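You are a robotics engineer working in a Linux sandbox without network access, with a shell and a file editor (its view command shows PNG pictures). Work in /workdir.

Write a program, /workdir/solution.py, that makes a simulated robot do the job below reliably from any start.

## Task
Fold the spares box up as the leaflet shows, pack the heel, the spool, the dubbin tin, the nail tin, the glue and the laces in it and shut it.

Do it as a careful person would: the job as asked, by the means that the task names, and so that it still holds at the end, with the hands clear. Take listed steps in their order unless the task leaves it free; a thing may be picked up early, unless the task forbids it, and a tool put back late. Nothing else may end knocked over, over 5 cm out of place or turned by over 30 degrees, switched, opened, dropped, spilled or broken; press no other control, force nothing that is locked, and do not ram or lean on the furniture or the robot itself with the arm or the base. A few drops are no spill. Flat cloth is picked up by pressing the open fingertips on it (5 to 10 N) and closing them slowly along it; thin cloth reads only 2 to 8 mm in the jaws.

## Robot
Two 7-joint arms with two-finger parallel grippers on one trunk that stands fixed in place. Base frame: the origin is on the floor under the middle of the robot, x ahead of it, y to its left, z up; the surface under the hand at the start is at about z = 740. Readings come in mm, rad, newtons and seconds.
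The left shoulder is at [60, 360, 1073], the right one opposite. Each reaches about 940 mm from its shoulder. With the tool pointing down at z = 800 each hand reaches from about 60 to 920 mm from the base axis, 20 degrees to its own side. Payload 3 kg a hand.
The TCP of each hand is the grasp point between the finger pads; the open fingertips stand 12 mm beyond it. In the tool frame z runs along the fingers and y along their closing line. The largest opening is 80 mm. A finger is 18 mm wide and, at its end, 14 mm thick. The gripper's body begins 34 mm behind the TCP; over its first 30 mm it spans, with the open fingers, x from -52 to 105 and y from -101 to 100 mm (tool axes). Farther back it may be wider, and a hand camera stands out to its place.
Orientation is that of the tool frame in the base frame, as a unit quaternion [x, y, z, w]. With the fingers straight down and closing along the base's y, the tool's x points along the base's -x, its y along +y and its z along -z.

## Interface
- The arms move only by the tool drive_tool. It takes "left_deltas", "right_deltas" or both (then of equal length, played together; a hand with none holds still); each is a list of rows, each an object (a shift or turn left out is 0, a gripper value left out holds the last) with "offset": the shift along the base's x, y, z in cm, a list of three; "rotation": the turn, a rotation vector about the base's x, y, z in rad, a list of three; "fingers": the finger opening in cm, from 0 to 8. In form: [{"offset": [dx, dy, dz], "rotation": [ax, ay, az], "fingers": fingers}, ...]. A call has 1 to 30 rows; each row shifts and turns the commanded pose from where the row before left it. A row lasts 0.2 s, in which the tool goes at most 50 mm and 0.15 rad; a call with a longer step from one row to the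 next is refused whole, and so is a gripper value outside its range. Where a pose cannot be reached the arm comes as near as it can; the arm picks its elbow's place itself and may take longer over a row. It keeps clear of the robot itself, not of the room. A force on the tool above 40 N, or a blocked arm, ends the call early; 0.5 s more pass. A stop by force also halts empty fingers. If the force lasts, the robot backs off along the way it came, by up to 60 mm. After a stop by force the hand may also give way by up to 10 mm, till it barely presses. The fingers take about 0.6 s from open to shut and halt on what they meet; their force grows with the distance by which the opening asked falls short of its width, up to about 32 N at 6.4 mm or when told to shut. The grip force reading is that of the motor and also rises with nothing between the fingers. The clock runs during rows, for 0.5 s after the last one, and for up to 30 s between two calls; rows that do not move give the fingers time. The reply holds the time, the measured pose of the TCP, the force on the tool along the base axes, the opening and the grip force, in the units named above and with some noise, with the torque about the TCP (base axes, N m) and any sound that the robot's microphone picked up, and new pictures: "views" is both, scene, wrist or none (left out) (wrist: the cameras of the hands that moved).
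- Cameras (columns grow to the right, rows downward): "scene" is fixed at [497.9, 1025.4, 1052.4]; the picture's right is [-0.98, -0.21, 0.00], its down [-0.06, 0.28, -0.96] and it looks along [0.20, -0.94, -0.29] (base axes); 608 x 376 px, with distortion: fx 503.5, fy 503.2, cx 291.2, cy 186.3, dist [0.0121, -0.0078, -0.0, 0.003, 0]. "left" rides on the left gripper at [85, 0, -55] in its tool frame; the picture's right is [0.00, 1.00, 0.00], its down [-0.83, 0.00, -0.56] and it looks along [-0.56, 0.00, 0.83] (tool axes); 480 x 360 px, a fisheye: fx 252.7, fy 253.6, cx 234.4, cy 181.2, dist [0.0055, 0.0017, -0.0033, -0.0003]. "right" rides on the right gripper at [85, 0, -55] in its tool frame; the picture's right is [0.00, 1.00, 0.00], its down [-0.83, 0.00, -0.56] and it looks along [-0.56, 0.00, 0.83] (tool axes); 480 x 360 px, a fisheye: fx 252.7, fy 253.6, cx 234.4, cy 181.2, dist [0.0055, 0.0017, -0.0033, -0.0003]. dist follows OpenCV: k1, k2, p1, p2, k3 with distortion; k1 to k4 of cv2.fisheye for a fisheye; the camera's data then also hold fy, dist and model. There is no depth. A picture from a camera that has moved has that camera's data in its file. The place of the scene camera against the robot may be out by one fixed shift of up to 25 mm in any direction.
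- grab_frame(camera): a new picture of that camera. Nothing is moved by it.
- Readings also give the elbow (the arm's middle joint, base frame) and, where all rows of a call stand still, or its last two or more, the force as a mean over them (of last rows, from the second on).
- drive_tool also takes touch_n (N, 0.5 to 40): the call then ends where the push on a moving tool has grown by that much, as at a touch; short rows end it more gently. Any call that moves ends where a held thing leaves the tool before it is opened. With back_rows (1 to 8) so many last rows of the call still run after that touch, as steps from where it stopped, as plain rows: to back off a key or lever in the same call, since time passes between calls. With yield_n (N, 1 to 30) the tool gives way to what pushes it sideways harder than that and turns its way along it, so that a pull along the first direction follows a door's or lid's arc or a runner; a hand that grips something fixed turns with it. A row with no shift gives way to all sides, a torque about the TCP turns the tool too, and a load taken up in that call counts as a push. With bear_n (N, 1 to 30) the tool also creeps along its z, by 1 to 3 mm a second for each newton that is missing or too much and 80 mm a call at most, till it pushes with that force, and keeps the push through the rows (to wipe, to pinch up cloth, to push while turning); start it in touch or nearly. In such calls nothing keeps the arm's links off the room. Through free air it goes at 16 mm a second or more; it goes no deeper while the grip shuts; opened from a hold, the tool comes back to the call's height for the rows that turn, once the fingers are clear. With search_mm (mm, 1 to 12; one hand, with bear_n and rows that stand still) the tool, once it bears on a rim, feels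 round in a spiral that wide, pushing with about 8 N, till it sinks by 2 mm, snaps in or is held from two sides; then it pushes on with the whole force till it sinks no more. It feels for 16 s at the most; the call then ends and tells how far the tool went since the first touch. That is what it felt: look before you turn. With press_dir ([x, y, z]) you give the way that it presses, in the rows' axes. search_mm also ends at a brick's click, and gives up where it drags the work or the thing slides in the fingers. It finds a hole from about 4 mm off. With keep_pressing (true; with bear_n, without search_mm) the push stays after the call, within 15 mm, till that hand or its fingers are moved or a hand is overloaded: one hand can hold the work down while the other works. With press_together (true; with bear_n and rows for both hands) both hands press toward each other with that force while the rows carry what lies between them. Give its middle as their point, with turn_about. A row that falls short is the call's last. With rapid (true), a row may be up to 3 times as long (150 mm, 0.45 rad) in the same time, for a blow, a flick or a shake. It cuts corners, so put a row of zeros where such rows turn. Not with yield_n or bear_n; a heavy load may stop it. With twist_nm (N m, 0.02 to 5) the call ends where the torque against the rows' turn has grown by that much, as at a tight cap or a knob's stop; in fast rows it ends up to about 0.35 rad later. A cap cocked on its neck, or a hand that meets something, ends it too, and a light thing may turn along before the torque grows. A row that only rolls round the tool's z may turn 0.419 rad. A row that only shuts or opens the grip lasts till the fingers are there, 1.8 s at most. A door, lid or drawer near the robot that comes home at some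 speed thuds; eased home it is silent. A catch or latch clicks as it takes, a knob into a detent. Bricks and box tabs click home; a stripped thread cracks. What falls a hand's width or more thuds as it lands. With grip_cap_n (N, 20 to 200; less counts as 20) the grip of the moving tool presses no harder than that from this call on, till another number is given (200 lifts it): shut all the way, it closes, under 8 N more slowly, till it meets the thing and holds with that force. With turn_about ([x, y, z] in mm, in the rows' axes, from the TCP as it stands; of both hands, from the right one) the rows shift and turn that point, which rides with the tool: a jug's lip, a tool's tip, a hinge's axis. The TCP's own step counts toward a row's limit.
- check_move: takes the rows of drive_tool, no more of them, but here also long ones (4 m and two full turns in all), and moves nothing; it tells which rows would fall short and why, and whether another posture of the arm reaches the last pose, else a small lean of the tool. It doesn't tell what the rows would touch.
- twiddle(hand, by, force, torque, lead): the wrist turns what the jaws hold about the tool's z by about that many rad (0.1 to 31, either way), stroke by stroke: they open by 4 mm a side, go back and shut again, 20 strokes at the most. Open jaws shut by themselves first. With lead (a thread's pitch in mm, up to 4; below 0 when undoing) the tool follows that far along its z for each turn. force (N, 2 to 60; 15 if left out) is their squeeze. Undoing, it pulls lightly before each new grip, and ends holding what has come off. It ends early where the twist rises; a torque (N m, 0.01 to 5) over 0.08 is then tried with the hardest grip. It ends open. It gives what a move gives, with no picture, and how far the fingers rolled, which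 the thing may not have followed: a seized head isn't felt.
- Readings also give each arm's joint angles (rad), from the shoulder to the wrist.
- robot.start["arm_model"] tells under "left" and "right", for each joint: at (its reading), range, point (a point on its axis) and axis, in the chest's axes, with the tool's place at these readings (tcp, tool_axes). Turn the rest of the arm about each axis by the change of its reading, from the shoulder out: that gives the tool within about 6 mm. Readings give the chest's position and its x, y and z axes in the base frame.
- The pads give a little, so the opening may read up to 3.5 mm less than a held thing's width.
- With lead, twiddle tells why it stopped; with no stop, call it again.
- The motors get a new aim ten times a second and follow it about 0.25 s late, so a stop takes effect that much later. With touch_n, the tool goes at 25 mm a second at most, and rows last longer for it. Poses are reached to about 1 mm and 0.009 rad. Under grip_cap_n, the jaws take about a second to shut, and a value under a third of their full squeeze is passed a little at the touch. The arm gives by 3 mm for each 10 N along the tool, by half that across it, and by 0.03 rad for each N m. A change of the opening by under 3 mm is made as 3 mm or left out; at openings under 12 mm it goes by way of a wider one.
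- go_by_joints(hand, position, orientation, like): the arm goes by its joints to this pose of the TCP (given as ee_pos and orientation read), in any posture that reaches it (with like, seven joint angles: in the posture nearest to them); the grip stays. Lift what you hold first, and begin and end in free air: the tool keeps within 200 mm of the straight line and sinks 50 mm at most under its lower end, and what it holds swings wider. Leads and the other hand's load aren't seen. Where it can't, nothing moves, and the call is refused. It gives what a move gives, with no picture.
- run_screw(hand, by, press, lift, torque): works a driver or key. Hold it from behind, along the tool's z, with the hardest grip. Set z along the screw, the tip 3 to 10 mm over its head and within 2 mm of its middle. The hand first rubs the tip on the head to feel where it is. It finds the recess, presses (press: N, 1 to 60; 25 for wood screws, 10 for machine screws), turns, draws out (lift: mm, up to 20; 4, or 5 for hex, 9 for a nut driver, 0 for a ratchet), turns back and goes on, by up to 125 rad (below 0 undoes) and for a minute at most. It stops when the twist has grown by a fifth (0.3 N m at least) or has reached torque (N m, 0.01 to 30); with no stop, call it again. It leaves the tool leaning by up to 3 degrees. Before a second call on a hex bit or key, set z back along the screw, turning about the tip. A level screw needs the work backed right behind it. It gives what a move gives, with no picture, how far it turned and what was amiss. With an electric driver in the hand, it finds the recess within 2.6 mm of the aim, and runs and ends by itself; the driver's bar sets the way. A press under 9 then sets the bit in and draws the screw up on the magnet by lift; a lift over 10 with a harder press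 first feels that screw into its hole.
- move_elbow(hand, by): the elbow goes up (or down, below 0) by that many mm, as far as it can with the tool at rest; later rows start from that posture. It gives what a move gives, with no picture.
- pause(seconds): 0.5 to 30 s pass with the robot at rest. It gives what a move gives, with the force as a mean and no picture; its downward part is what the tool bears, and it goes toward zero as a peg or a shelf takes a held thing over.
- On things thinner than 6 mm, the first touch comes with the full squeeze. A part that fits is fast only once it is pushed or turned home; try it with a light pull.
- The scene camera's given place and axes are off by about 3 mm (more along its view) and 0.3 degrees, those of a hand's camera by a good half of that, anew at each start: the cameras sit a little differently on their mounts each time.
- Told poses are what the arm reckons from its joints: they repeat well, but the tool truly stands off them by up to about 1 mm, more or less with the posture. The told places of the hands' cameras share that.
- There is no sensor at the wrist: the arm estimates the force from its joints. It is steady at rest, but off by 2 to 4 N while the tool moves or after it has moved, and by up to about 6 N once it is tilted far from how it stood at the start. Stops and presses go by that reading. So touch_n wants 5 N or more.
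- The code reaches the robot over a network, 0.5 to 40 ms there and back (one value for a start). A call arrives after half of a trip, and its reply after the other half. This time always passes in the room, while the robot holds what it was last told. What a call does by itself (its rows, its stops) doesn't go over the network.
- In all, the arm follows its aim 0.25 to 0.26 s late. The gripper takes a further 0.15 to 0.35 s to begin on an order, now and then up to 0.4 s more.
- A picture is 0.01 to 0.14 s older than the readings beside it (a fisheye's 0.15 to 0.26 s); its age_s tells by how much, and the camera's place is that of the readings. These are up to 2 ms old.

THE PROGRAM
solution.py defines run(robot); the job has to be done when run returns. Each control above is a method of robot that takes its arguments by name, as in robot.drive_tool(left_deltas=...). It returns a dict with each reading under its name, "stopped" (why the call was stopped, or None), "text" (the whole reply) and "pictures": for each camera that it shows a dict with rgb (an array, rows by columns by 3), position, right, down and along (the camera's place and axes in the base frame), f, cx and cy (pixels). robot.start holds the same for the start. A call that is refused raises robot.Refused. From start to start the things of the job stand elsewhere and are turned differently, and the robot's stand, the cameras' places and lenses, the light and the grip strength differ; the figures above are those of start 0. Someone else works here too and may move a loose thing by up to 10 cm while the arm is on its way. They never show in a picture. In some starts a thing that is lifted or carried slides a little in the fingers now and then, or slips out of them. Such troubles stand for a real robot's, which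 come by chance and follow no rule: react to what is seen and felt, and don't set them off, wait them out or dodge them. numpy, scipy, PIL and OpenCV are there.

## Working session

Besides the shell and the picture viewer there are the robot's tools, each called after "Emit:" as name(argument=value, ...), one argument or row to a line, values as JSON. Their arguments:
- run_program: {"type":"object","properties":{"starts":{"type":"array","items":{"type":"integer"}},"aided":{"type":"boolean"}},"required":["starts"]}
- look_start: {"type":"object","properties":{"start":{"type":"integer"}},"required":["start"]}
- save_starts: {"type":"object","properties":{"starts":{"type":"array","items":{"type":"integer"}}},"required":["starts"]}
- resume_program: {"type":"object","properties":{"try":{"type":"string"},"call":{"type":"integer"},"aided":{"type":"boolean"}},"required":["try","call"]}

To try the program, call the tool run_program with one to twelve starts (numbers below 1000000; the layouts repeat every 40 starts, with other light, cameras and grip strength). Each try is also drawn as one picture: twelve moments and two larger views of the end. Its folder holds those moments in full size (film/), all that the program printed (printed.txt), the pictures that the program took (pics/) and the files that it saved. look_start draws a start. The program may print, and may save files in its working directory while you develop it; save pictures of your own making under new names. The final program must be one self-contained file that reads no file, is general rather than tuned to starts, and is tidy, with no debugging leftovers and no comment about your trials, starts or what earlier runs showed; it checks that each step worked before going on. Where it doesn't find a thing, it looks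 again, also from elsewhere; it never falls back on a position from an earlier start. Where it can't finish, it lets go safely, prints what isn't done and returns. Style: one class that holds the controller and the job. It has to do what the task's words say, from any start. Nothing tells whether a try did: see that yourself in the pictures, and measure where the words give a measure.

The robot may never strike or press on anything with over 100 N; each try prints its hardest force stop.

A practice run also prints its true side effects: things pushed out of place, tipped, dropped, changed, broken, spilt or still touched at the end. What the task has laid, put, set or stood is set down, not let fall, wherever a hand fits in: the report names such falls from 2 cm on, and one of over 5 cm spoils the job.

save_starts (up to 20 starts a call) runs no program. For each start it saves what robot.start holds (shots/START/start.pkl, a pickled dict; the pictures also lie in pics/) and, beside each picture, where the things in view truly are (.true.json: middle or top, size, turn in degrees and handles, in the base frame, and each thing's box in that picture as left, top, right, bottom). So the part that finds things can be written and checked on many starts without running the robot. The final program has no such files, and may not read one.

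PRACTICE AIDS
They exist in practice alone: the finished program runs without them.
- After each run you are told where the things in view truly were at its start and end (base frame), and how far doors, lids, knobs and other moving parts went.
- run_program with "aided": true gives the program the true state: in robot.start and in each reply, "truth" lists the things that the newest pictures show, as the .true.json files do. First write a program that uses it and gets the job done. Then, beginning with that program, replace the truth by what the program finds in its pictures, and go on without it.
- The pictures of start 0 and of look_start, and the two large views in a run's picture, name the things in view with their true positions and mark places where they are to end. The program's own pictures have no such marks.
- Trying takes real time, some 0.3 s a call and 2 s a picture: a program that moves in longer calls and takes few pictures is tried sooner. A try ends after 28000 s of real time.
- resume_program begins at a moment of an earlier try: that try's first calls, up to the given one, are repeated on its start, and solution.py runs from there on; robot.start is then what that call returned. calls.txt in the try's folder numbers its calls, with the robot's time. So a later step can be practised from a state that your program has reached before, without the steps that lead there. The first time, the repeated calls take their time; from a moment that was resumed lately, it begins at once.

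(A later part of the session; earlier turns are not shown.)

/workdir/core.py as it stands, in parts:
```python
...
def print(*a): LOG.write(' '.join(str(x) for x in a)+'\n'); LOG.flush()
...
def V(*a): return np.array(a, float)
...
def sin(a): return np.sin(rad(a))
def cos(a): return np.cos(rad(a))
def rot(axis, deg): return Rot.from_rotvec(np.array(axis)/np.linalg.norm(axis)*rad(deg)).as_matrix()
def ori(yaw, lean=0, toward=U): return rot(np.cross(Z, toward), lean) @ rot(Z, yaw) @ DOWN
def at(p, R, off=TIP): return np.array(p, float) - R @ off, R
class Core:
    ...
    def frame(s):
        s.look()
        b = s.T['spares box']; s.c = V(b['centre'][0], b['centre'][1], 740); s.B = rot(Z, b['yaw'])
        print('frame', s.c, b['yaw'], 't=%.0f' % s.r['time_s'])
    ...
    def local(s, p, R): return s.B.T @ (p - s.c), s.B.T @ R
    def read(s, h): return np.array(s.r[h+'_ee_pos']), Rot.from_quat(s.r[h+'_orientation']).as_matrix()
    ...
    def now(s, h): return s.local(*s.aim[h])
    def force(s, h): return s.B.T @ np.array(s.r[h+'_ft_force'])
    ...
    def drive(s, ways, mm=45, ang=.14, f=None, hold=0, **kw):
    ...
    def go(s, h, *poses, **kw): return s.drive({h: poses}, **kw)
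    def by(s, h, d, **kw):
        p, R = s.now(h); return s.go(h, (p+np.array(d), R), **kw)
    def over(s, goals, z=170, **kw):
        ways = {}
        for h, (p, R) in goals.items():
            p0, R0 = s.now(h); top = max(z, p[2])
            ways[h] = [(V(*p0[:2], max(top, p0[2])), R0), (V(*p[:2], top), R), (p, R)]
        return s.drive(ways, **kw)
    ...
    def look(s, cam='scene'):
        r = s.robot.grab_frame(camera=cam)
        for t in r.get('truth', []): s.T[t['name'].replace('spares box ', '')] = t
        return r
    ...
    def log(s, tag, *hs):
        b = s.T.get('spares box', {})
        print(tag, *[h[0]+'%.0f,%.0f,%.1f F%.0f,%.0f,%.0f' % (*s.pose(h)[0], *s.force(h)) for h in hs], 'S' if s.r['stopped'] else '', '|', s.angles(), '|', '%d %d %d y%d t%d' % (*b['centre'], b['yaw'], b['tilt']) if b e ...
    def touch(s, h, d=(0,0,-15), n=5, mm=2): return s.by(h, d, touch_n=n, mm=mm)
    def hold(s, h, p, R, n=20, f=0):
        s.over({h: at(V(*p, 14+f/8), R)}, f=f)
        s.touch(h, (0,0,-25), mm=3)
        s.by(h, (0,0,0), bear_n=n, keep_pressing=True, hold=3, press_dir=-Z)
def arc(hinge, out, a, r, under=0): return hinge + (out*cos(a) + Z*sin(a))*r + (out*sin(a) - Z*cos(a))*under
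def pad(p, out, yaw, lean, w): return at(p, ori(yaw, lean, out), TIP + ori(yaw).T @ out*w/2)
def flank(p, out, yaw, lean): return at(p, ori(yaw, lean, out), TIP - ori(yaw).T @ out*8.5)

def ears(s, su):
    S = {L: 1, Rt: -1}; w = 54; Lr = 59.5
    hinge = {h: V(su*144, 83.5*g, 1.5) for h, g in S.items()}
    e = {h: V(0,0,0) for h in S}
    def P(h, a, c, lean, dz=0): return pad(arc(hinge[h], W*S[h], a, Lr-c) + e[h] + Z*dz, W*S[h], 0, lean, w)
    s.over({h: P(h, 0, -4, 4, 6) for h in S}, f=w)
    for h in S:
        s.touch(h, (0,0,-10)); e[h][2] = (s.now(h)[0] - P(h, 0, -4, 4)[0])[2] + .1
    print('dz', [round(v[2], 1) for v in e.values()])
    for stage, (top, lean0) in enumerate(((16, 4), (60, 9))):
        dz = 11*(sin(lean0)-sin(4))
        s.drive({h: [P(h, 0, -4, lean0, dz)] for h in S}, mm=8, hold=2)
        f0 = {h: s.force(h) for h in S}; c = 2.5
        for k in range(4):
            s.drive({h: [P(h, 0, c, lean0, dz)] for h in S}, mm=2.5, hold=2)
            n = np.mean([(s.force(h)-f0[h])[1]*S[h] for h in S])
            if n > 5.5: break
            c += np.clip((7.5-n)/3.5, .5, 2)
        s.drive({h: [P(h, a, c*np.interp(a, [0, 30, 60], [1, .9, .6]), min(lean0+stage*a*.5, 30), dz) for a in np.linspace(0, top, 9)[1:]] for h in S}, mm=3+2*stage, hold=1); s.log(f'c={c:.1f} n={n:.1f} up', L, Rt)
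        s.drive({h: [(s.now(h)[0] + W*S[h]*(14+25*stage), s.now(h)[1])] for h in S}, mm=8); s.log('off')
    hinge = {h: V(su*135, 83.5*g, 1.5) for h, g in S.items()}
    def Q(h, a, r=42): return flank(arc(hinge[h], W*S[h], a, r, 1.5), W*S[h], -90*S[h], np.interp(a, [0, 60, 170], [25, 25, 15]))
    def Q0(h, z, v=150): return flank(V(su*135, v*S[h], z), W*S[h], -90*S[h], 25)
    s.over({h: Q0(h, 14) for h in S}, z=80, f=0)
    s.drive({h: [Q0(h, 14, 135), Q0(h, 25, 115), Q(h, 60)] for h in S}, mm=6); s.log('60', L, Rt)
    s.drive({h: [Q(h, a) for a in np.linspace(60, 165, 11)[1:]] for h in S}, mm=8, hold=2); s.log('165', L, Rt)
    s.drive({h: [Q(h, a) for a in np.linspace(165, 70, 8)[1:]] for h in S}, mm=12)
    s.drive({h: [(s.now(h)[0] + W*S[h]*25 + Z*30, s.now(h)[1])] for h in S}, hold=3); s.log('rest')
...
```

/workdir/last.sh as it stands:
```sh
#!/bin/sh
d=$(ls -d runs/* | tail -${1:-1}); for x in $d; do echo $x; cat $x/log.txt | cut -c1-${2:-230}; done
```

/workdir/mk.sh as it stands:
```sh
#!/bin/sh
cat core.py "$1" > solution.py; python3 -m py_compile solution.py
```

Emit:
run_program(
  starts=[30,20],
  aided=true,
)

```text
start 30: the program ran to its end; ended at 91 s after 47 calls; force stops 0; side effects: none; picture: runs/013_start30/film.png
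truly, at the start (base frame, mm): spares box middle [512.0, 126.0, 741.0], turned 11.0 degrees; heel middle [706.0, -129.0, 748.0], turned -102.0 degrees; spares box inside top [512.0, 127.0, 743.0], turned 11.0 degrees; spool middle [673.0, -286.0, 751.0], turned -104.0 degrees; dubbin tin middle [553.0, -304.0, 748.0], turned 21.0 degrees; nail tin middle [582.0, -145.0, 748.0], turned -157.0 degrees; glue middle [404.0, -170.0, 749.0], turned -44.0 degrees; laces middle [547.0, -221.0, 749.0], turned -9.0 degrees; spares box right side middle [648.0, 152.0, 741.0], turned to 0.0 degrees (shut 90.0, open 0.0); spares box back wall middle [491.0, 237.0, 741.0], turned to -0.0 degrees (shut 90.0, open 0.0); spares box right back ear middle [627.0, 262.0, 741.0], turned to 0.0 degrees (shut 90.0, open 0.0); spares box front wall middle [534.0, 15.0, 741.0], turned to -0.0 degrees (shut 90.0, open 0.0); spares box right front ear middle [669.0, 41.0, 741.0], turned to -0.0 degrees (shut 90.0, open 0.0); spares box wall top middle [539.0, -15.0, 741.0], turned to -0.0 degrees (shut 90.0, open 0.0); spares box left side middle [377.0, 100.0, 741.0], turned to 0.0 degrees (shut 90.0, open 0.0); spares box inner wall middle [545.0, -44.0, 741.0], turned to -0.0 degrees (shut 90.0, open 0.0)
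truly, at the end (base frame, mm): spares box middle [512.0, 126.0, 742.0], turned 11.0 degrees; heel middle [706.0, -129.0, 748.0], turned -102.0 degrees; spares box inside top [512.0, 128.0, 743.0], turned 11.0 degrees; spool middle [673.0, -286.0, 751.0], turned -104.0 degrees; dubbin tin middle [553.0, -304.0, 748.0], turned 21.0 degrees; nail tin middle [582.0, -145.0, 748.0], turned -157.0 degrees; glue middle [404.0, -170.0, 749.0], turned -44.0 degrees; laces middle [547.0, -221.0, 749.0], turned -9.0 degrees; spares box right back ear middle [627.0, 263.0, 742.0], turned to 1.1 degrees (shut 90.0, open 0.0); spares box right front ear middle [669.0, 42.0, 742.0], turned to 0.3 degrees (shut 90.0, open 0.0); spares box right lid wing middle [595.0, 371.0, 742.0], turned to 0.1 degrees (shut 90.0, open 0.0); spares box back wall middle [491.0, 238.0, 742.0], turned to -0.0 degrees (shut 90.0, open 0.0); spares box wall top middle [539.0, -14.0, 742.0], turned to -0.0 degrees (shut 90.0, open 0.0); spares box right side middle [648.0, 152.0, 742.0], turned to 0.0 degrees (shut 90.0, open 0.0); spares box front wall middle [533.0, 15.0, 742.0], turned to 0.0 degrees (shut 90.0, open 0.0); spares box inner wall middle [544.0, -43.0, 742.0], turned to -0.0 degrees (shut 90.0, open 0.0)
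truly, parts that move: spares box right side turns from 90 (shut) to 0 (open) degrees: 0 at the start, 0 to 0 on the way, 0 at the end; spares box back wall turns from 90 (shut) to 0 (open) degrees: -0 at the start, -0.1 to -0 on the way, -0 at the end; spares box right back ear turns from 90 (shut) to 0 (open) degrees: 0 at the start, 0 to 14.8 on the way, 1.1 at the end; spares box front wall turns from 90 (shut) to 0 (open) degrees: -0 at the start, -0.2 to -0 on the way, 0 at the end; spares box right front ear turns from 90 (shut) to 0 (open) degrees: -0 at the start, -0 to 14.8 on the way, 0.3 at the end; spares box wall top turns from 90 (shut) to 0 (open) degrees: -0 at the start, -0 to -0 on the way, -0 at the end; spares box left side turns from 90 (shut) to 0 (open) degrees: 0 at the start, 0 to 0.5 on the way, -0 at the end; spares box inner wall turns from 90 (shut) to 0 (open) degrees: -0 at the start, -0 to -0 on the way, -0 at the end

start 20: the program ran to its end; ended at 86 s after 47 calls; force stops 2, the hardest at 50 N; side effects: spares box right front ear is still touched; picture: runs/013_start20/film.png
truly, at the start (base frame, mm): spares box middle [645.0, 107.0, 741.0], turned -8.0 degrees; heel middle [835.0, -292.0, 748.0], turned 89.0 degrees; spares box inside top [645.0, 109.0, 743.0], turned -8.0 degrees; spool middle [630.0, -179.0, 751.0], turned 96.0 degrees; dubbin tin middle [699.0, -207.0, 748.0], turned -157.0 degrees; nail tin middle [899.0, -376.0, 748.0], turned 111.0 degrees; glue middle [671.0, -334.0, 749.0], turned -151.0 degrees; laces middle [574.0, -322.0, 749.0], turned 61.0 degrees; spares box back wall middle [661.0, 219.0, 741.0], turned to -0.0 degrees (shut 90.0, open 0.0); spares box inner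 wall middle [620.0, -63.0, 741.0], turned to -0.0 degrees (shut 90.0, open 0.0); spares box right side middle [782.0, 87.0, 741.0], turned to 0.0 degrees (shut 90.0, open 0.0); spares box front wall middle [628.0, -5.0, 741.0], turned to -0.0 degrees (shut 90.0, open 0.0); spares box left side middle [508.0, 127.0, 741.0], turned to 0.0 degrees (shut 90.0, open 0.0); spares box wall top middle [624.0, -34.0, 741.0], turned to -0.0 degrees (shut 90.0, open 0.0); spares box right back ear middle [798.0, 199.0, 741.0], turned to 0.0 degrees (shut 90.0, open 0.0); spares box left back ear middle [525.0, 239.0, 741.0], turned to 0.0 degrees (shut 90.0, open 0.0)
truly, at the end (base frame, mm): spares box middle [620.0, 109.0, 742.0], turned 1.0 degrees; heel middle [835.0, -292.0, 748.0], turned 89.0 degrees; spares box inside top [620.0, 111.0, 743.0], turned 1.0 degrees; spool middle [630.0, -179.0, 751.0], turned 96.0 degrees; dubbin tin middle [699.0, -207.0, 748.0], turned -157.0 degrees; nail tin middle [899.0, -376.0, 748.0], turned 111.0 degrees; glue middle [671.0, -334.0, 749.0], turned -151.0 degrees; laces middle [574.0, -322.0, 749.0], turned 61.0 degrees; spares box right front ear middle [758.0, 16.0, 769.0], turned to 67.2 degrees (shut 90.0, open 0.0); spares box right back ear middle [756.0, 215.0, 762.0], turned to 44.6 degrees (shut 90.0, open 0.0); spares box right lid wing middle [745.0, 335.0, 742.0], turned to 0.3 degrees (shut 90.0, open 0.0); spares box right side middle [758.0, 110.0, 742.0], turned to 0.7 degrees (shut 90.0, open 0.0); spares box front wall middle [621.0, -4.0, 742.0], turned to 0.5 degrees (shut 90.0, open 0.0); spares box wall top middle [621.0, -34.0, 742.0], turned to 0.4 degrees (shut 90.0, open 0.0); spares box back wall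 middle [619.0, 222.0, 742.0], turned to -0.0 degrees (shut 90.0, open 0.0); spares box inner wall middle [621.0, -63.0, 743.0], turned to 0.2 degrees (shut 90.0, open 0.0)
truly, parts that move: spares box back wall turns from 90 (shut) to 0 (open) degrees: -0 at the start, -2 to -0 on the way, -0 at the end; spares box inner wall turns from 90 (shut) to 0 (open) degrees: -0 at the start, -0 to 0.2 on the way, 0.2 at the end; spares box right side turns from 90 (shut) to 0 (open) degrees: 0 at the start, 0 to 1.6 on the way, 0.7 at the end; spares box front wall turns from 90 (shut) to 0 (open) degrees: -0 at the start, -0.1 to 0.8 on the way, 0.5 at the end; spares box left side turns from 90 (shut) to 0 (open) degrees: 0 at the start, -0.3 to 0 on the way, -0.3 at the end; spares box wall top turns from 90 (shut) to 0 (open) degrees: -0 at the start, -0 to 0.4 on the way, 0.4 at the end; spares box right back ear turns from 90 (shut) to 0 (open) degrees: 0 at the start, 0 to 83.6 on the way, 44.6 at the end; spares box left back ear turns from 90 (shut) to 0 (open) degrees: 0 at the start, 0 to 171.7 on the way, 89.1 at the end
```

```bash
cd /workdir && ./last.sh 2
```

```text
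runs/013_start20
frame [645. 107. 740.] -8.0 t=0
dz [np.float64(0.0), np.float64(-1.9)]
c=3.1 n=7.4 up l-143,114,32.0 F2,7,1 r-143,-114,28.8 F0,-10,-2  | LBE=16 LFE=15 | 646 106 741 y-8 t0 
off  | LBE=1 | 644 107 742 y-9 t0 
c=3.2 n=6.7 up l-143,96,77.9 F3,3,2 r-143,-95,76.2 F1,-5,4  | LBE=61 LFE=59 | 646 107 742 y-9 t0 
off  | LBE=27 LFE=26 | 645 108 742 y-9 t0 
60 l-134,118,44.0 F2,2,-1 r-135,-119,44.3 F1,-3,-1  | LBE=63 LFE=58 | 646 109 744 y-8 t1 
165 l-135,55,23.5 F2,1,1 r-135,-55,24.0 F1,-1,-2  | LBE=172 LFE=152 | 645 123 741 y-10 t0 
rest  | LBE=89 LFE=78 | 645 125 742 y-10 t0 
frame [645. 125. 740.] -10.0 t=39
pinch 2.6 l-137,84,33.9 F1,0,0  | LBE=90 LFE=78 | 645 126 742 y-10 t0 
dragged l-176,39,34.3 F1,1,0  | LBE=90 LFE=78 | 616 111 742 y0 t0 
frame [616. 111. 740.] 0.0 t=51
dz [np.float64(-0.3), np.float64(0.1)]
c=3.2 n=6.5 up l144,115,30.6 F1,6,1 r144,-115,30.5 F-0,-6,-3  | LBE=89 LFE=78 RBE=16 RFE=15 | 615 111 742 y0 t0 
off  | LBE=89 LFE=78 RBE=2 RFE=1 | 615 111 742 y0 t0 
c=3.8 n=7.0 up l144,96,77.7 F2,3,3 r144,-96,77.4 F2,-5,-0  | LBE=89 LFE=78 RBE=61 RFE=60 | 616 112 742 y0 t0 
off  | LBE=89 LFE=78 RBE=27 RFE=27 | 616 111 742 y0 t0 
60 l135,118,45.1 F0,0,-0 r134,-118,44.5 F1,-2,-3  | LBE=89 LFE=78 RBE=61 RFE=61 | 616 111 744 y0 t1 
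  STOP stopped in row 8 (right hand): the force on the tool passed its limit at 50 N (the readings are from after the stop); the commanded pose is now the measured one
165 l140,95,45.4 F1,3,-2 r141,-97,40.9 F1,-5,-1 S | BW=-2 LBE=89 LFE=78 RBE=82 RFE=86 | 619 109 759 y0 t7 
  STOP stopped in row 4 (right hand): the force on the tool passed its limit at 50 N (the readings are from after the stop); the commanded pose is now the measured one
rest  | LBE=89 LFE=78 RBE=45 RFE=67 | 620 109 742 y1 t0 
frame [620. 109. 740.] 1.0 t=86
runs/013_start30
frame [512. 126. 740.] 11.0 t=0
dz [np.float64(-0.1), np.float64(0.3)]
c=2.5 n=6.1 up l-144,114,30.9 F1,4,-1 r-144,-114,31.1 F-1,-6,1  | LBE=15 LFE=15 | 513 126 741 y11 t0 
off  |  | 513 125 742 y11 t0 
c=3.5 n=6.5 up l-144,94,76.7 F1,-1,-2 r-145,-95,76.4 F-0,-1,1  | LBE=1 LFE=2 | 512 127 742 y11 t0 
off  | LBE=1 LFE=2 | 512 127 742 y11 t0 
60 l-134,118,45.1 F-1,-2,-1 r-135,-119,44.4 F-1,-1,-1  | LBE=1 LFE=2 | 512 127 742 y11 t0 
165 l-135,55,23.5 F-0,-0,-1 r-135,-55,23.5 F-1,-2,1  | LBE=1 LFE=2 | 512 127 742 y11 t0 
rest  | LBE=1 LFE=2 | 512 127 742 y11 t0 
frame [512. 127. 740.] 11.0 t=39
pinch 0.0 l-136,84,34.0 F1,-0,-1  | LBE=1 LFE=2 | 512 127 742 y11 t0 
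dragged l-170,101,34.9 F1,-0,-1  | LBE=1 LFE=2 | 512 127 742 y11 t0 
frame [512. 127. 740.] 11.0 t=52
dz [np.float64(0.2), np.float64(-1.4)]
c=4.3 n=6.3 up l144,113,30.7 F1,4,-1 r145,-115,29.3 F0,-5,0  | LBE=1 LFE=2 RBE=15 RFE=15 | 512 127 742 y11 t0 
off  | LBE=1 LFE=2 | 512 127 742 y11 t0 
c=4.9 n=6.6 up l144,95,75.5 F-1,-1,-1 r144,-95,74.0 F-1,-3,0  | LBE=1 LFE=2 RBE=1 | 512 126 742 y11 t0 
off  | LBE=1 LFE=2 RBE=1 | 512 126 742 y11 t0 
60 l135,120,43.9 F-2,-0,-2 r135,-119,44.4 F1,-1,-1  | LBE=1 LFE=2 RBE=1 | 512 126 742 y11 t0 
165 l135,57,23.6 F-0,-1,-2 r135,-56,23.1 F-0,-2,0  | LBE=1 LFE=2 RBE=1 | 512 126 742 y11 t0 
rest  | LBE=1 LFE=2 RBE=1 | 512 126 742 y11 t0 
frame [512. 126. 740.] 11.0 t=91
```

```bash
cd /workdir
cat > e9.py <<'EOF'
def peel(s, su, lean, N, top=44):
    S = {L: 1, Rt: -1}; w = 54; Lr = 59.5
    hinge = {h: V(su*144, 83.5*g, 1.5) for h, g in S.items()}
    e = {h: V(0,0,0) for h in S}
    def P(h, a, c, lean, dz=0): return pad(arc(hinge[h], W*S[h], a, Lr-c) + e[h] + Z*dz, W*S[h], 0, lean, w)
    s.over({h: P(h, 0, -4, 4, 6) for h in S}, f=w)
    for h in S:
        s.touch(h, (0,0,-10)); e[h][2] = (s.now(h)[0] - P(h, 0, -4, 4)[0])[2] + .1
    s.drive({h: [P(h, 0, -4, 4)] for h in S}, mm=8, hold=2)
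    f0 = {h: s.force(h) for h in S}; c = 2.5
    def n(): return np.mean([(s.force(h)-f0[h])[1]*S[h] for h in S])
    for k in range(4):
        s.drive({h: [P(h, 0, c, 4)] for h in S}, mm=2.5, hold=2)
        if n() > N-1.5: break
        c += np.clip((N-n())/3.5, .5, 2)
    print('dz %.1f %.1f c %.1f n %.1f' % (e[L][2], e[Rt][2], c, n()))
    nm = 'left' if su < 0 else 'right'; out = []
    for a in range(4, top+1, 4):
        s.drive({h: [P(h, a, c, lean(a))] for h in S}, mm=2.5, hold=1)
        out.append('%d:%.1f/%.1f n%.0f' % (a, s.T[nm+' back ear']['now']-a, s.T[nm+' front ear']['now']-a, n()))
    print('  '.join(out))
    s.drive({h: [(s.now(h)[0] + W*S[h]*30, s.now(h)[1])] for h in S}, mm=8); s.log('off')
def run(robot):
    s = Core(robot); s.frame()
    k = s.c[0] < 530
    peel(s, -1, lambda a: 4, 7 if k else 12)
    s.frame()
    peel(s, 1, (lambda a: 4+.6*a) if k else (lambda a: max(4-a, -12)), 7)
EOF
./mk.sh e9.py
```

```text
(no output)
```

Emit:
run_program(
  starts=[30,25],
  aided=true,
)

```text
start 30: the program ran to its end; ended at 50 s after 40 calls; force stops 0; side effects: none; picture: runs/014_start30/film.png
truly, at the start (base frame, mm): spares box middle [512.0, 126.0, 741.0], turned 11.0 degrees; heel middle [706.0, -129.0, 748.0], turned -102.0 degrees; spares box inside top [512.0, 127.0, 743.0], turned 11.0 degrees; spool middle [673.0, -286.0, 751.0], turned -104.0 degrees; dubbin tin middle [553.0, -304.0, 748.0], turned 21.0 degrees; nail tin middle [582.0, -145.0, 748.0], turned -157.0 degrees; glue middle [404.0, -170.0, 749.0], turned -44.0 degrees; laces middle [547.0, -221.0, 749.0], turned -9.0 degrees; spares box right side middle [648.0, 152.0, 741.0], turned to 0.0 degrees (shut 90.0, open 0.0); spares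 box back wall middle [491.0, 237.0, 741.0], turned to -0.0 degrees (shut 90.0, open 0.0); spares box right back ear middle [627.0, 262.0, 741.0], turned to 0.0 degrees (shut 90.0, open 0.0); spares box front wall middle [534.0, 15.0, 741.0], turned to -0.0 degrees (shut 90.0, open 0.0); spares box right front ear middle [669.0, 41.0, 741.0], turned to -0.0 degrees (shut 90.0, open 0.0); spares box wall top middle [539.0, -15.0, 741.0], turned to -0.0 degrees (shut 90.0, open 0.0); spares box left side middle [377.0, 100.0, 741.0], turned to 0.0 degrees (shut 90.0, open 0.0); spares box inner wall middle [545.0, -44.0, 741.0], turned to -0.0 degrees (shut 90.0, open 0.0)
truly, at the end (base frame, mm): spares box middle [513.0, 126.0, 742.0], turned 11.0 degrees; heel middle [706.0, -129.0, 748.0], turned -102.0 degrees; spares box inside top [512.0, 127.0, 743.0], turned 11.0 degrees; spool middle [673.0, -286.0, 751.0], turned -104.0 degrees; dubbin tin middle [553.0, -304.0, 748.0], turned 21.0 degrees; nail tin middle [582.0, -145.0, 748.0], turned -157.0 degrees; glue middle [404.0, -170.0, 749.0], turned -44.0 degrees; laces middle [547.0, -221.0, 749.0], turned -9.0 degrees; spares box right front ear middle [669.0, 41.0, 744.0], turned to 4.5 degrees (shut 90.0, open 0.0); spares box right back ear middle [628.0, 262.0, 744.0], turned to 5.2 degrees (shut 90.0, open 0.0); spares box right lid wing middle [597.0, 370.0, 742.0], turned to 0.0 degrees (shut 90.0, open 0.0); spares box right side middle [649.0, 151.0, 742.0], turned to -0.0 degrees (shut 90.0, open 0.0); spares box wall top middle [539.0, -15.0, 742.0], turned to -0.0 degrees (shut 90.0, open 0.0); spares box back wall middle [492.0, 237.0, 742.0], turned to 0.0 degrees (shut 90.0, open 0.0); spares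 box front wall middle [534.0, 14.0, 742.0], turned to 0.0 degrees (shut 90.0, open 0.0); spares box inner wall middle [545.0, -44.0, 742.0], turned to -0.0 degrees (shut 90.0, open 0.0)
truly, parts that move: spares box right side turns from 90 (shut) to 0 (open) degrees: 0 at the start, 0 to 0 on the way, -0 at the end; spares box back wall turns from 90 (shut) to 0 (open) degrees: -0 at the start, -0 to -0 on the way, 0 at the end; spares box right back ear turns from 90 (shut) to 0 (open) degrees: 0 at the start, 0 to 22.9 on the way, 5.2 at the end; spares box front wall turns from 90 (shut) to 0 (open) degrees: -0 at the start, -0 to -0 on the way, 0 at the end; spares box right front ear turns from 90 (shut) to 0 (open) degrees: -0 at the start, -0 to 22 on the way, 4.5 at the end; spares box wall top turns from 90 (shut) to 0 (open) degrees: -0 at the start, -0 to -0 on the way, -0 at the end; spares box left side turns from 90 (shut) to 0 (open) degrees: 0 at the start, -0.1 to 0 on the way, -0 at the end; spares box inner wall turns from 90 (shut) to 0 (open) degrees: -0 at the start, -0 to -0 on the way, -0 at the end

start 25: the program ran to its end; ended at 53 s after 39 calls; force stops 3, the hardest at 43 N; side effects: none; picture: runs/014_start25/film.png
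truly, at the start (base frame, mm): spares box middle [547.0, 175.0, 741.0], turned 4.0 degrees; heel middle [661.0, -84.0, 748.0], turned -75.0 degrees; spares box inside top [547.0, 176.0, 743.0], turned 4.0 degrees; spool middle [450.0, -274.0, 751.0], turned -110.0 degrees; dubbin tin middle [614.0, -225.0, 748.0], turned 166.0 degrees; nail tin middle [803.0, -208.0, 748.0], turned -138.0 degrees; glue middle [492.0, -135.0, 749.0], turned 87.0 degrees; laces middle [698.0, -216.0, 749.0], turned -7.0 degrees; spares box right side middle [685.0, 185.0, 741.0], turned to 0.0 degrees (shut 90.0, open 0.0); spares box right front ear middle [693.0, 73.0, 741.0], turned to -0.0 degrees (shut 90.0, open 0.0); spares box front wall middle [555.0, 62.0, 741.0], turned to -0.0 degrees (shut 90.0, open 0.0); spares box wall top middle [558.0, 32.0, 741.0], turned to -0.0 degrees (shut 90.0, open 0.0); spares box inner wall middle [560.0, 3.0, 741.0], turned to -0.0 degrees (shut 90.0, open 0.0); spares box right back ear middle [676.0, 297.0, 741.0], turned to 0.0 degrees (shut 90.0, open 0.0); leaflet middle [904.0, 130.0, 873.0], turned -90.0 degrees; spares box back wall middle [538.0, 287.0, 741.0], turned to -0.0 degrees (shut 90.0, open 0.0)
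truly, at the end (base frame, mm): spares box middle [548.0, 177.0, 742.0], turned 5.0 degrees; heel middle [661.0, -84.0, 748.0], turned -75.0 degrees; spares box inside top [548.0, 178.0, 743.0], turned 5.0 degrees; spool middle [450.0, -274.0, 751.0], turned -110.0 degrees; dubbin tin middle [614.0, -225.0, 748.0], turned 166.0 degrees; nail tin middle [803.0, -208.0, 748.0], turned -138.0 degrees; glue middle [492.0, -135.0, 749.0], turned 87.0 degrees; laces middle [698.0, -216.0, 749.0], turned -7.0 degrees; spares box right front ear middle [695.0, 77.0, 742.0], turned to 0.1 degrees (shut 90.0, open 0.0); spares box right back ear middle [676.0, 301.0, 742.0], turned to 0.0 degrees (shut 90.0, open 0.0); spares box right lid wing middle [656.0, 412.0, 742.0], turned to 0.0 degrees (shut 90.0, open 0.0); spares box right side middle [686.0, 189.0, 742.0], turned to -0.0 degrees (shut 90.0, open 0.0); spares box back wall middle [538.0, 289.0, 742.0], turned to -0.0 degrees (shut 90.0, open 0.0); spares box lid middle [529.0, 397.0, 741.0], turned to 0.0 degrees (shut 90.0, open 0.0); spares box wall top middle [561.0, 34.0, 742.0], turned to -0.0 degrees (shut 90.0, open 0.0); spares box front wall middle [558.0, 64.0, 742.0], turned to 0.0 degrees (shut 90.0, open 0.0)
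truly, parts that move: spares box right side turns from 90 (shut) to 0 (open) degrees: 0 at the start, 0 to 0 on the way, -0 at the end; spares box right front ear turns from 90 (shut) to 0 (open) degrees: -0 at the start, -0 to 6.9 on the way, 0.1 at the end; spares box front wall turns from 90 (shut) to 0 (open) degrees: -0 at the start, -0 to -0 on the way, 0 at the end; spares box wall top turns from 90 (shut) to 0 (open) degrees: -0 at the start, -0 to -0 on the way, -0 at the end; spares box inner wall turns from 90 (shut) to 0 (open) degrees: -0 at the start, -0 to -0 on the way, -0 at the end; spares box right back ear turns from 90 (shut) to 0 (open) degrees: 0 at the start, 0 to 7.8 on the way, 0 at the end; spares box back wall turns from 90 (shut) to 0 (open) degrees: -0 at the start, -0 to -0 on the way, -0 at the end; spares box left front ear turns from 90 (shut) to 0 (open) degrees: -0 at the start, -0 to 43.6 on the way, 17.4 at the end
```

```bash
cd /workdir && ./last.sh 2 400
```

```text
runs/014_start25
frame [547. 175. 740.] 4.0 t=0
dz 0.0 0.0 c 5.3 n 11.5
4:-0.6/-1.0 n11  8:-0.7/-1.8 n11  12:-0.9/-1.5 n10  16:-1.3/-1.5 n10  20:-1.2/-1.6 n12  24:-1.2/-1.5 n12  28:-1.8/-1.4 n12  32:-1.9/-0.6 n13  36:-2.2/-0.9 n11  40:-1.9/-0.5 n12  44:-2.2/-0.4 n13
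off  | LBE=16 LFE=17 | 547 176 742 y5 t0 
frame [547. 176. 740.] 5.0 t=25
dz 0.1 0.1 c 3.1 n 6.2
  STOP stopped in row 1 (left hand): the force on the tool passed its limit at 40 N (the readings are from after the stop) (hand on the other arm); the commanded pose is now the measured one
  STOP stopped in row 10 (left hand): the force on the tool passed its limit at 40 N (the readings are from after the stop) (hand on the other arm); the commanded pose is now the measured one
  STOP stopped in row 10 (left hand): the force on the tool passed its limit at 43 N (the readings are from after the stop) (hand on the other arm); the commanded pose is now the measured one
4:-0.1/-1.1 n7  8:-0.2/-1.1 n6  12:-12.0/-12.0 n11  16:-16.0/-15.9 n26  20:-20.0/-19.9 n28  24:-24.0/-23.9 n31  28:-28.0/-27.9 n34  32:-32.0/-31.9 n37  36:-36.0/-35.9 n-1  40:-40.0/-39.9 n-0  44:-44.0/-43.9 n1
off  | LBE=16 LFE=17 | 548 177 742 y5 t0 
runs/014_start30
frame [512. 126. 740.] 11.0 t=0
dz 0.0 0.2 c 3.5 n 7.8
4:-0.4/-0.8 n8  8:-0.5/-0.9 n5  12:-1.2/-1.1 n7  16:-1.5/-1.1 n8  20:-1.2/-1.4 n7  24:-1.7/-0.6 n8  28:-1.7/-1.3 n8  32:-2.2/-1.3 n7  36:-2.4/-1.0 n7  40:-3.0/-0.7 n7  44:-2.5/-1.1 n8
off  | LBE=16 LFE=17 | 512 127 742 y11 t0 
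frame [512. 127. 740.] 11.0 t=25
dz 0.1 0.6 c 4.2 n 5.7
4:-0.5/-0.6 n5  8:-0.6/-1.5 n6  12:-1.6/-1.3 n6  16:-0.8/-1.5 n6  20:-1.1/-1.7 n5  24:-1.1/-2.0 n6  28:-22.8/-23.5 n-0  32:-26.8/-27.5 n0  36:-30.8/-31.5 n-1  40:-34.8/-35.5 n-1  44:-38.8/-39.5 n-0
off  | LBE=16 LFE=17 RBE=5 RFE=4 | 513 126 742 y11 t0 
```

```bash
cd /workdir
python3 - <<'EOF'
s=open('/workdir/core.py').read()
s=s[:s.index('def ears(')]
s+='''
EAR = 59.5
def peel_ears(s, su, to=None):
    S = {L: 1, Rt: -1}; w = 50; N = 10
    hinge = {h: V(su*144, 83.5*g, 1.5) for h, g in S.items()}
    e = {h: V(0,0,0) for h in S}
    def P(h, a, c, dz=0): return pad(arc(hinge[h], W*S[h], a, EAR-c) + e[h] + Z*dz, W*S[h], 0, 4.2, w)
    s.over({h: P(h, 0, -4, 6) for h in S}, f=w)
    for h in S:
        s.touch(h, (0,0,-8)); e[h][2] = max((s.now(h)[0] - P(h, 0, -4)[0])[2], -.6) + .1
    s.drive({h: [P(h, 0, -4)] for h in S}, mm=8, hold=2)
    f0 = {h: s.force(h) for h in S}; c = 3
    def n(): return np.mean([(s.force(h)-f0[h])[1]*S[h] for h in S])
    for k in range(4):
        s.drive({h: [P(h, 0, c)] for h in S}, mm=2.5, hold=2)
        if n() > N-1.5: break
        c += np.clip((N-n())/3.5, .5, 2)
    print('dz %.1f %.1f c %.1f n %.1f' % (e[L][2], e[Rt][2], c, n()))
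    s.drive({h: [P(h, 4, c)] for h in S}, mm=2.5)
    if to is not None:
        c0 = s.c; yaw = np.degrees(np.arctan2(s.B[1, 0], s.B[0, 0])); ways = {h: [] for h in S}
        for t in np.linspace(0, 1, 9)[1:]:
            c1, B = c0 + (V(*to, 740)-c0)*t, rot(Z, yaw*(1-t))
            for h in S: p, R = P(h, 4, c); ways[h].append(s.local(c1 + B@p, B@R))
        s.drive(ways, mm=8, ang=.03, hold=1); s.c, s.B = c1, B; s.log('carried n=%.1f' % n())
    s.drive({h: [P(h, a, c) for a in np.linspace(4, 39, 8)[1:]] for h in S}, mm=3, hold=2); s.log('up n=%.1f' % n())
    s.drive({h: [(s.now(h)[0] + W*S[h]*25, s.now(h)[1])] for h in S}, mm=8)
    s.drive({h: [(s.now(h)[0] + W*S[h]*60 + Z*120, s.now(h)[1])] for h in S}); s.log('off')
def wedge(hinge, out, length, yaw, a, lean=12, reach=18):
    up = out*sin(lean) + Z*cos(lean)
    edge = arc(hinge, out, a, length, 1.5)
    if a + lean >= 90: return flank(arc(hinge, out, a, length-reach, 1.5), out, yaw, lean)
    return flank(edge - up*min(reach, (edge[2]-1.2-17*sin(lean))/cos(lean)), out, yaw, lean)
def fold_ear(s, su, sv):
    h = L if sv > 0 else Rt; out = W*sv
    def Q(a): return wedge(V(su*132, 83.5*sv, 1.5), out, EAR, -90*sv, a)
    p, R = Q(12)
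    s.over({h: (p + out*8, R)}, z=110, f=0)
    s.go(h, *[Q(a) for a in (12, 20, 30, 40, 50, 60, 70, 78)], mm=6); s.log('78', h)
    s.go(h, *[Q(a) for a in np.linspace(78, 165, 9)[1:]], mm=10, hold=2); s.log('165', h)
    s.go(h, *[Q(a) for a in np.linspace(165, 80, 6)[1:]], mm=14); s.by(h, out*20+Z*60); s.log('rest')
def swap(s, h, p, n=18):
    g = L if h == Rt else Rt; sv = 1 if h == L else -1
    s.over({g: at(V(0, -sv*230, 150), ori(90*sv))})
    s.hold(h, p, ori(-90*sv, 12, W*sv), n=n)
def raise_side(s, su):
    h = L; out = U*su; hinge = V(su*110.5, 80, 1.5)
    def E(a, gap=0): return flank(arc(hinge, out, a, 50.5+gap, -30), out, 0, 0)
    s.over({h: E(0, 10)}, z=120, f=0)
    s.go(h, *[E(a) for a in np.linspace(0, 42, 8)], mm=6, hold=2); s.log('edge', h)
    s.go(h, E(15, 25), mm=12); s.log('off')
    def Q(a): return wedge(V(su*110.5, 50, 1.5), out, 52.5, 0, a, reach=12)
    p, R = Q(12)
    s.go(h, (p + out*10 + Z*30, R), (p + out*8, R))
    s.go(h, *[Q(a) for a in (12, 20, 30, 40, 50, 60, 70, 78, 85, 92)], mm=6, hold=10); s.log('92', h)
    s.by(h, out*50, mm=12); s.by(h, Z*80); s.log('rest')
def peel_front(s):
    h = Rt; out = -W; w = 50; e = V(0,0,0); N = 7
    def P(a, c, dz=0): return pad(arc(V(0, -145, 1.5), out, a, 54-c) + e + Z*dz, out, 0, 4.2, w)
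    s.over({h: P(0, -5, 6)}, f=w, z=120)
    s.touch(h, (0,0,-8)); e[2] = max((s.now(h)[0] - P(0, -5)[0])[2], -.6) + .1
    s.go(h, P(0, -5), hold=2); f0 = s.force(h); c = 2
    def n(): return (s.force(h)-f0) @ out
    for k in range(4):
        s.go(h, P(0, c), mm=2.5, hold=2)
        if n() > N-1.5: break
        c += np.clip((N-n())/3.5, .5, 2)
    print('dz %.1f c %.1f n %.1f' % (e[2], c, n()))
    for a0, a1 in ((0, 20), (20, 40), (40, 58)):
        s.go(h, *[P(a, c) for a in np.linspace(a0, a1, 5)[1:]], mm=3, hold=2); s.log('up', h)
    s.by(h, out*40, mm=8); s.log('off')
def raise_front(s):
    h = Rt; out = -W; hinge = V(0, -87, 1.5)
    p, R = wedge(hinge, out, 112, -90, 6, 10)
    s.over({h: (p + out*8, R)}, z=90, f=0)
    s.go(h, *[wedge(hinge, out, r, -90, a, b, 18) for a, r, b in ((6, 110, 10), (10, 106, 10), (15, 104, 12), (22, 103, 22), (30, 102, 35))], mm=5); s.log('30', h)
    for a, r, b in ((38, 85, 50), (50, 70, 55), (62, 48, 55), (76, 45, 50), (90, 45, 45)):
        s.go(h, flank(arc(hinge, out, a, r, 1.5), out, -90, b), mm=8, hold=1); s.log(f'{a}', h)
    s.by(h, (0,0,0), hold=10); s.by(h, out*70, mm=12); s.log('rest')
'''
open('/workdir/core.py','w').write(s)
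EOF
cat > e8.py <<'EOF'
def run(robot):
    s = Core(robot); s.frame()
    peel_ears(s, -1, (s.c[0]-10, 110)); s.frame()
    peel_ears(s, 1); s.frame()
    swap(s, L, (0, 30))
    for su in (-1, 1): fold_ear(s, su, -1)
    swap(s, Rt, (0, -30)); s.frame()
    for su in (-1, 1): fold_ear(s, su, 1)
    for su in (-1, 1):
        swap(s, Rt, (-su*30, -30)); s.frame()
        raise_side(s, su)
    swap(s, L, (0, 0)); s.frame()
    peel_front(s); raise_front(s); s.look()
EOF
./mk.sh e8.py
```

```text
(no output)
```

Emit:
run_program(
  starts=[30],
  aided=true,
)

```text
start 30: the program ran to its end; ended at 207 s after 105 calls; force stops 3, the hardest at 40 N; side effects: spares box is still touched; picture: runs/015_start30/film.png
truly, at the start (base frame, mm): spares box middle [512.0, 126.0, 741.0], turned 11.0 degrees; heel middle [706.0, -129.0, 748.0], turned -102.0 degrees; spares box inside top [512.0, 127.0, 743.0], turned 11.0 degrees; spool middle [673.0, -286.0, 751.0], turned -104.0 degrees; dubbin tin middle [553.0, -304.0, 748.0], turned 21.0 degrees; nail tin middle [582.0, -145.0, 748.0], turned -157.0 degrees; glue middle [404.0, -170.0, 749.0], turned -44.0 degrees; laces middle [547.0, -221.0, 749.0], turned -9.0 degrees; spares box right side middle [648.0, 152.0, 741.0], turned to 0.0 degrees (shut 90.0, open 0.0); spares box back wall middle [491.0, 237.0, 741.0], turned to -0.0 degrees (shut 90.0, open 0.0); spares box right back ear middle [627.0, 262.0, 741.0], turned to 0.0 degrees (shut 90.0, open 0.0); spares box front wall middle [534.0, 15.0, 741.0], turned to -0.0 degrees (shut 90.0, open 0.0); spares box right front ear middle [669.0, 41.0, 741.0], turned to -0.0 degrees (shut 90.0, open 0.0); spares box wall top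 middle [539.0, -15.0, 741.0], turned to -0.0 degrees (shut 90.0, open 0.0); spares box left side middle [377.0, 100.0, 741.0], turned to 0.0 degrees (shut 90.0, open 0.0); spares box inner wall middle [545.0, -44.0, 741.0], turned to -0.0 degrees (shut 90.0, open 0.0)
truly, at the end (base frame, mm): spares box middle [513.0, 96.0, 741.0], turned 1.0 degrees; heel middle [706.0, -129.0, 748.0], turned -102.0 degrees; spares box inside top [513.0, 98.0, 743.0], turned 1.0 degrees; spool middle [673.0, -286.0, 751.0], turned -104.0 degrees; dubbin tin middle [553.0, -304.0, 748.0], turned 21.0 degrees; nail tin middle [582.0, -145.0, 748.0], turned -157.0 degrees; glue middle [404.0, -170.0, 749.0], turned -44.0 degrees; laces middle [547.0, -221.0, 749.0], turned -9.0 degrees; spares box back wall middle [511.0, 209.0, 741.0], turned to 0.0 degrees (shut 90.0, open 0.0); spares box front wall middle [515.0, -17.0, 742.0], turned to 0.0 degrees (shut 90.0, open 0.0); spares box inner wall middle [516.0, -76.0, 742.0], turned to -0.0 degrees (shut 90.0, open 0.0); spares box wall top middle [516.0, -47.0, 742.0], turned to -0.0 degrees (shut 90.0, open 0.0); spares box left side middle [375.0, 94.0, 742.0], turned to 0.0 degrees (shut 90.0, open 0.0); spares box right side middle [651.0, 99.0, 742.0], turned to 0.0 degrees (shut 90.0, open 0.0); spares box left front ear middle [377.0, 8.0, 771.0], turned to 84.9 degrees (shut 90.0, open 0.0); spares box right front ear middle [653.0, 13.0, 771.0], turned to 85.3 degrees (shut 90.0, open 0.0)
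truly, parts that move: spares box right side turns from 90 (shut) to 0 (open) degrees: 0 at the start, -0.1 to 0 on the way, 0 at the end; spares box back wall turns from 90 (shut) to 0 (open) degrees: -0 at the start, -0 to 0.1 on the way, 0 at the end; spares box right back ear turns from 90 (shut) to 0 (open) degrees: 0 at the start, 0 to 37.6 on the way, 15.5 at the end; spares box front wall turns from 90 (shut) to 0 (open) degrees: -0 at the start, -0 to -0 on the way, 0 at the end; spares box right front ear turns from 90 (shut) to 0 (open) degrees: -0 at the start, -0 to 165.8 on the way, 85.3 at the end; spares box wall top turns from 90 (shut) to 0 (open) degrees: -0 at the start, -0 to -0 on the way, -0 at the end; spares box left side turns from 90 (shut) to 0 (open) degrees: 0 at the start, -0.1 to 0.1 on the way, 0 at the end; spares box inner wall turns from 90 (shut) to 0 (open) degrees: -0 at the start, -0 to -0 on the way, -0 at the end
```

```bash
cd /workdir && ./last.sh 1
```

```text
runs/015_start30
frame [512. 126. 740.] 11.0 t=0
dz 0.2 0.2 c 4.0 n 8.8
carried n=8.0  | LBE=4 LFE=2 | 502 109 741 y0 t0 
up n=9.6  | LBE=37 LFE=38 | 502 110 741 y0 t0 
off  | LBE=13 LFE=14 | 502 110 742 y0 t0 
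frame [502. 110. 740.] 0.0 t=20
dz 0.4 0.6 c 5.8 n 9.1
up n=9.6  | LBE=13 LFE=14 RBE=38 RFE=38 | 502 110 742 y0 t0 
off  | LBE=13 LFE=14 RBE=14 RFE=14 | 502 110 742 y0 t0 
frame [502. 110. 740.] 0.0 t=39
78 r-132,-105,52.1 F-0,-3,2  | LBE=13 LFE=74 RBE=14 RFE=14 | 504 111 741 y-1 t0 
165 r-132,-55,23.3 F0,-2,2  | LBE=13 LFE=165 RBE=14 RFE=14 | 504 111 741 y-1 t0 
rest  | LBE=13 LFE=85 RBE=14 RFE=14 | 504 111 741 y-1 t0 
78 r132,-104,52.8 F0,-3,3  | LBE=13 LFE=85 RBE=14 RFE=76 | 504 112 741 y0 t0 
165 r131,-55,23.2 F0,-3,4  | LBE=13 LFE=85 RBE=14 RFE=166 | 504 112 741 y0 t0 
rest  | LBE=13 LFE=85 RBE=14 RFE=86 | 504 112 741 y0 t0 
frame [505. 112. 740.] 0.0 t=82
  STOP stopped in row 8 (left hand): the force on the tool passed its limit at 40 N (the readings are from after the stop); the commanded pose is now the measured one
78 l-133,105,51.6 F-0,-1,-2  | LBE=15 LFE=85 RBE=14 RFE=86 | 512 101 741 y2 t0 
165 l-132,54,23.4 F0,-1,-1  | LBE=15 LFE=85 RBE=14 RFE=86 | 512 102 741 y2 t0 
rest  | LBE=15 LFE=85 RBE=14 RFE=86 | 513 102 741 y2 t0 
  STOP stopped in row 10 (left hand): the force on the tool passed its limit at 40 N (the readings are from after the stop); the commanded pose is now the measured one
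78 l132,104,51.7 F-1,1,-0  | LBE=15 LFE=85 RBE=16 RFE=86 | 511 95 741 y1 t0 
165 l132,55,23.3 F-0,-1,-2  | LBE=15 LFE=85 RBE=16 RFE=85 | 511 95 741 y1 t0 
rest  | LBE=15 LFE=85 RBE=16 RFE=85 | 511 95 741 y1 t0 
frame [512.  96. 740.] 1.0 t=111
edge l-137,79,69.5 F-1,-1,-1  | LBE=15 LFE=85 RBE=16 RFE=85 | 512 96 741 y1 t0 
off  | LBE=15 LFE=85 RBE=16 RFE=85 | 512 96 741 y1 t0 
92 l-121,49,51.8 F-0,0,1  | LBE=15 LFE=85 RBE=16 RFE=85 | 512 96 741 y1 t0 
rest  | LBE=15 LFE=85 RBE=16 RFE=85 | 512 96 741 y1 t0 
  STOP stopped in row 10 (right hand): the force on the tool passed its limit at 40 N (the readings are from after the stop); the commanded pose is now the measured one
frame [512.  96. 740.] 1.0 t=142
edge l136,80,70.3 F1,0,-2  | LBE=15 LFE=85 RBE=16 RFE=85 | 512 96 741 y1 t0 
off  | LBE=15 LFE=85 RBE=16 RFE=85 | 512 96 741 y1 t0 
92 l120,50,52.2 F0,-1,-1  | LBE=15 LFE=85 RBE=16 RFE=85 | 512 97 741 y1 t0 
rest  | LBE=15 LFE=85 RBE=16 RFE=85 | 512 97 741 y1 t0 
frame [513.  96. 740.] 1.0 t=170
dz -0.5 c 9.9 n 0.2
up r-1,-192,116.3 F-0,0,1  | LBE=15 LFE=85 RBE=16 RFE=85 | 513 96 741 y1 t0 
up r-1,-192,116.2 F-0,0,1  | LBE=15 LFE=85 RBE=16 RFE=85 | 513 96 741 y1 t0 
up r-1,-192,116.2 F-0,0,1  | LBE=15 LFE=85 RBE=16 RFE=85 | 513 96 741 y1 t0 
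off  | LBE=15 LFE=85 RBE=16 RFE=85 | 513 96 741 y1 t0 
30 r-2,-226,105.8 F-1,-3,-0  | LBE=15 LFE=85 RBE=16 RFE=85 | 513 96 741 y1 t0 
38 r-1,-217,117.5 F-0,-1,-1  | LBE=15 LFE=85 RBE=16 RFE=85 | 513 96 741 y1 t0 
50 r-2,-195,117.7 F1,-3,-0  | LBE=15 LFE=85 RBE=16 RFE=85 | 513 96 741 y1 t0 
62 r-3,-172,107.0 F1,-2,1  | LBE=15 LFE=85 RBE=16 RFE=85 | 513 96 741 y1 t0 
76 r-2,-161,109.8 F0,-3,1  | LBE=15 LFE=85 RBE=16 RFE=85 | 513 96 741 y1 t0 
90 r-2,-150,113.1 F-0,-2,0  | LBE=15 LFE=85 RBE=16 RFE=85 | 513 96 741 y1 t0 
rest  | LBE=15 LFE=85 RBE=16 RFE=85 | 513 96 741 y1 t0 
```

```bash
cd /workdir && cut -c1-170 runs/015_start30/calls.txt | sed -n '58,100p'
```

```text
58 110.0 s drive_tool
59 111.3 s drive_tool
60 111.3 s grab_frame
61 115.5 s drive_tool
62 119.6 s drive_tool
63 121.1 s drive_tool
64 123.2 s drive_tool
65 129.1 s drive_tool
66 130.6 s drive_tool
67 133.3 s drive_tool
68 136.6 s drive_tool
69 139.4 s drive_tool
70 140.4 s drive_tool
71 141.7 s drive_tool
72 141.7 s grab_frame
73 145.2 s drive_tool
74 149.3 s drive_tool
75 150.8 s drive_tool
76 151.9 s drive_tool
77 157.8 s drive_tool
78 159.3 s drive_tool
79 160.3 s drive_tool
80 163.2 s drive_tool
81 167.1 s drive_tool
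82 168.7 s drive_tool
83 170.0 s drive_tool
84 170.0 s grab_frame
85 173.3 s drive_tool
86 174.6 s drive_tool
87 175.7 s drive_tool
88 177.2 s drive_tool
89 178.3 s drive_tool
90 179.5 s drive_tool
91 180.6 s drive_tool
92 183.1 s drive_tool
93 185.6 s drive_tool
94 188.1 s drive_tool
95 189.6 s drive_tool
96 193.1 s drive_tool
97 196.0 s drive_tool
98 197.2 s drive_tool
99 198.5 s drive_tool
100 200.0 s drive_tool
```

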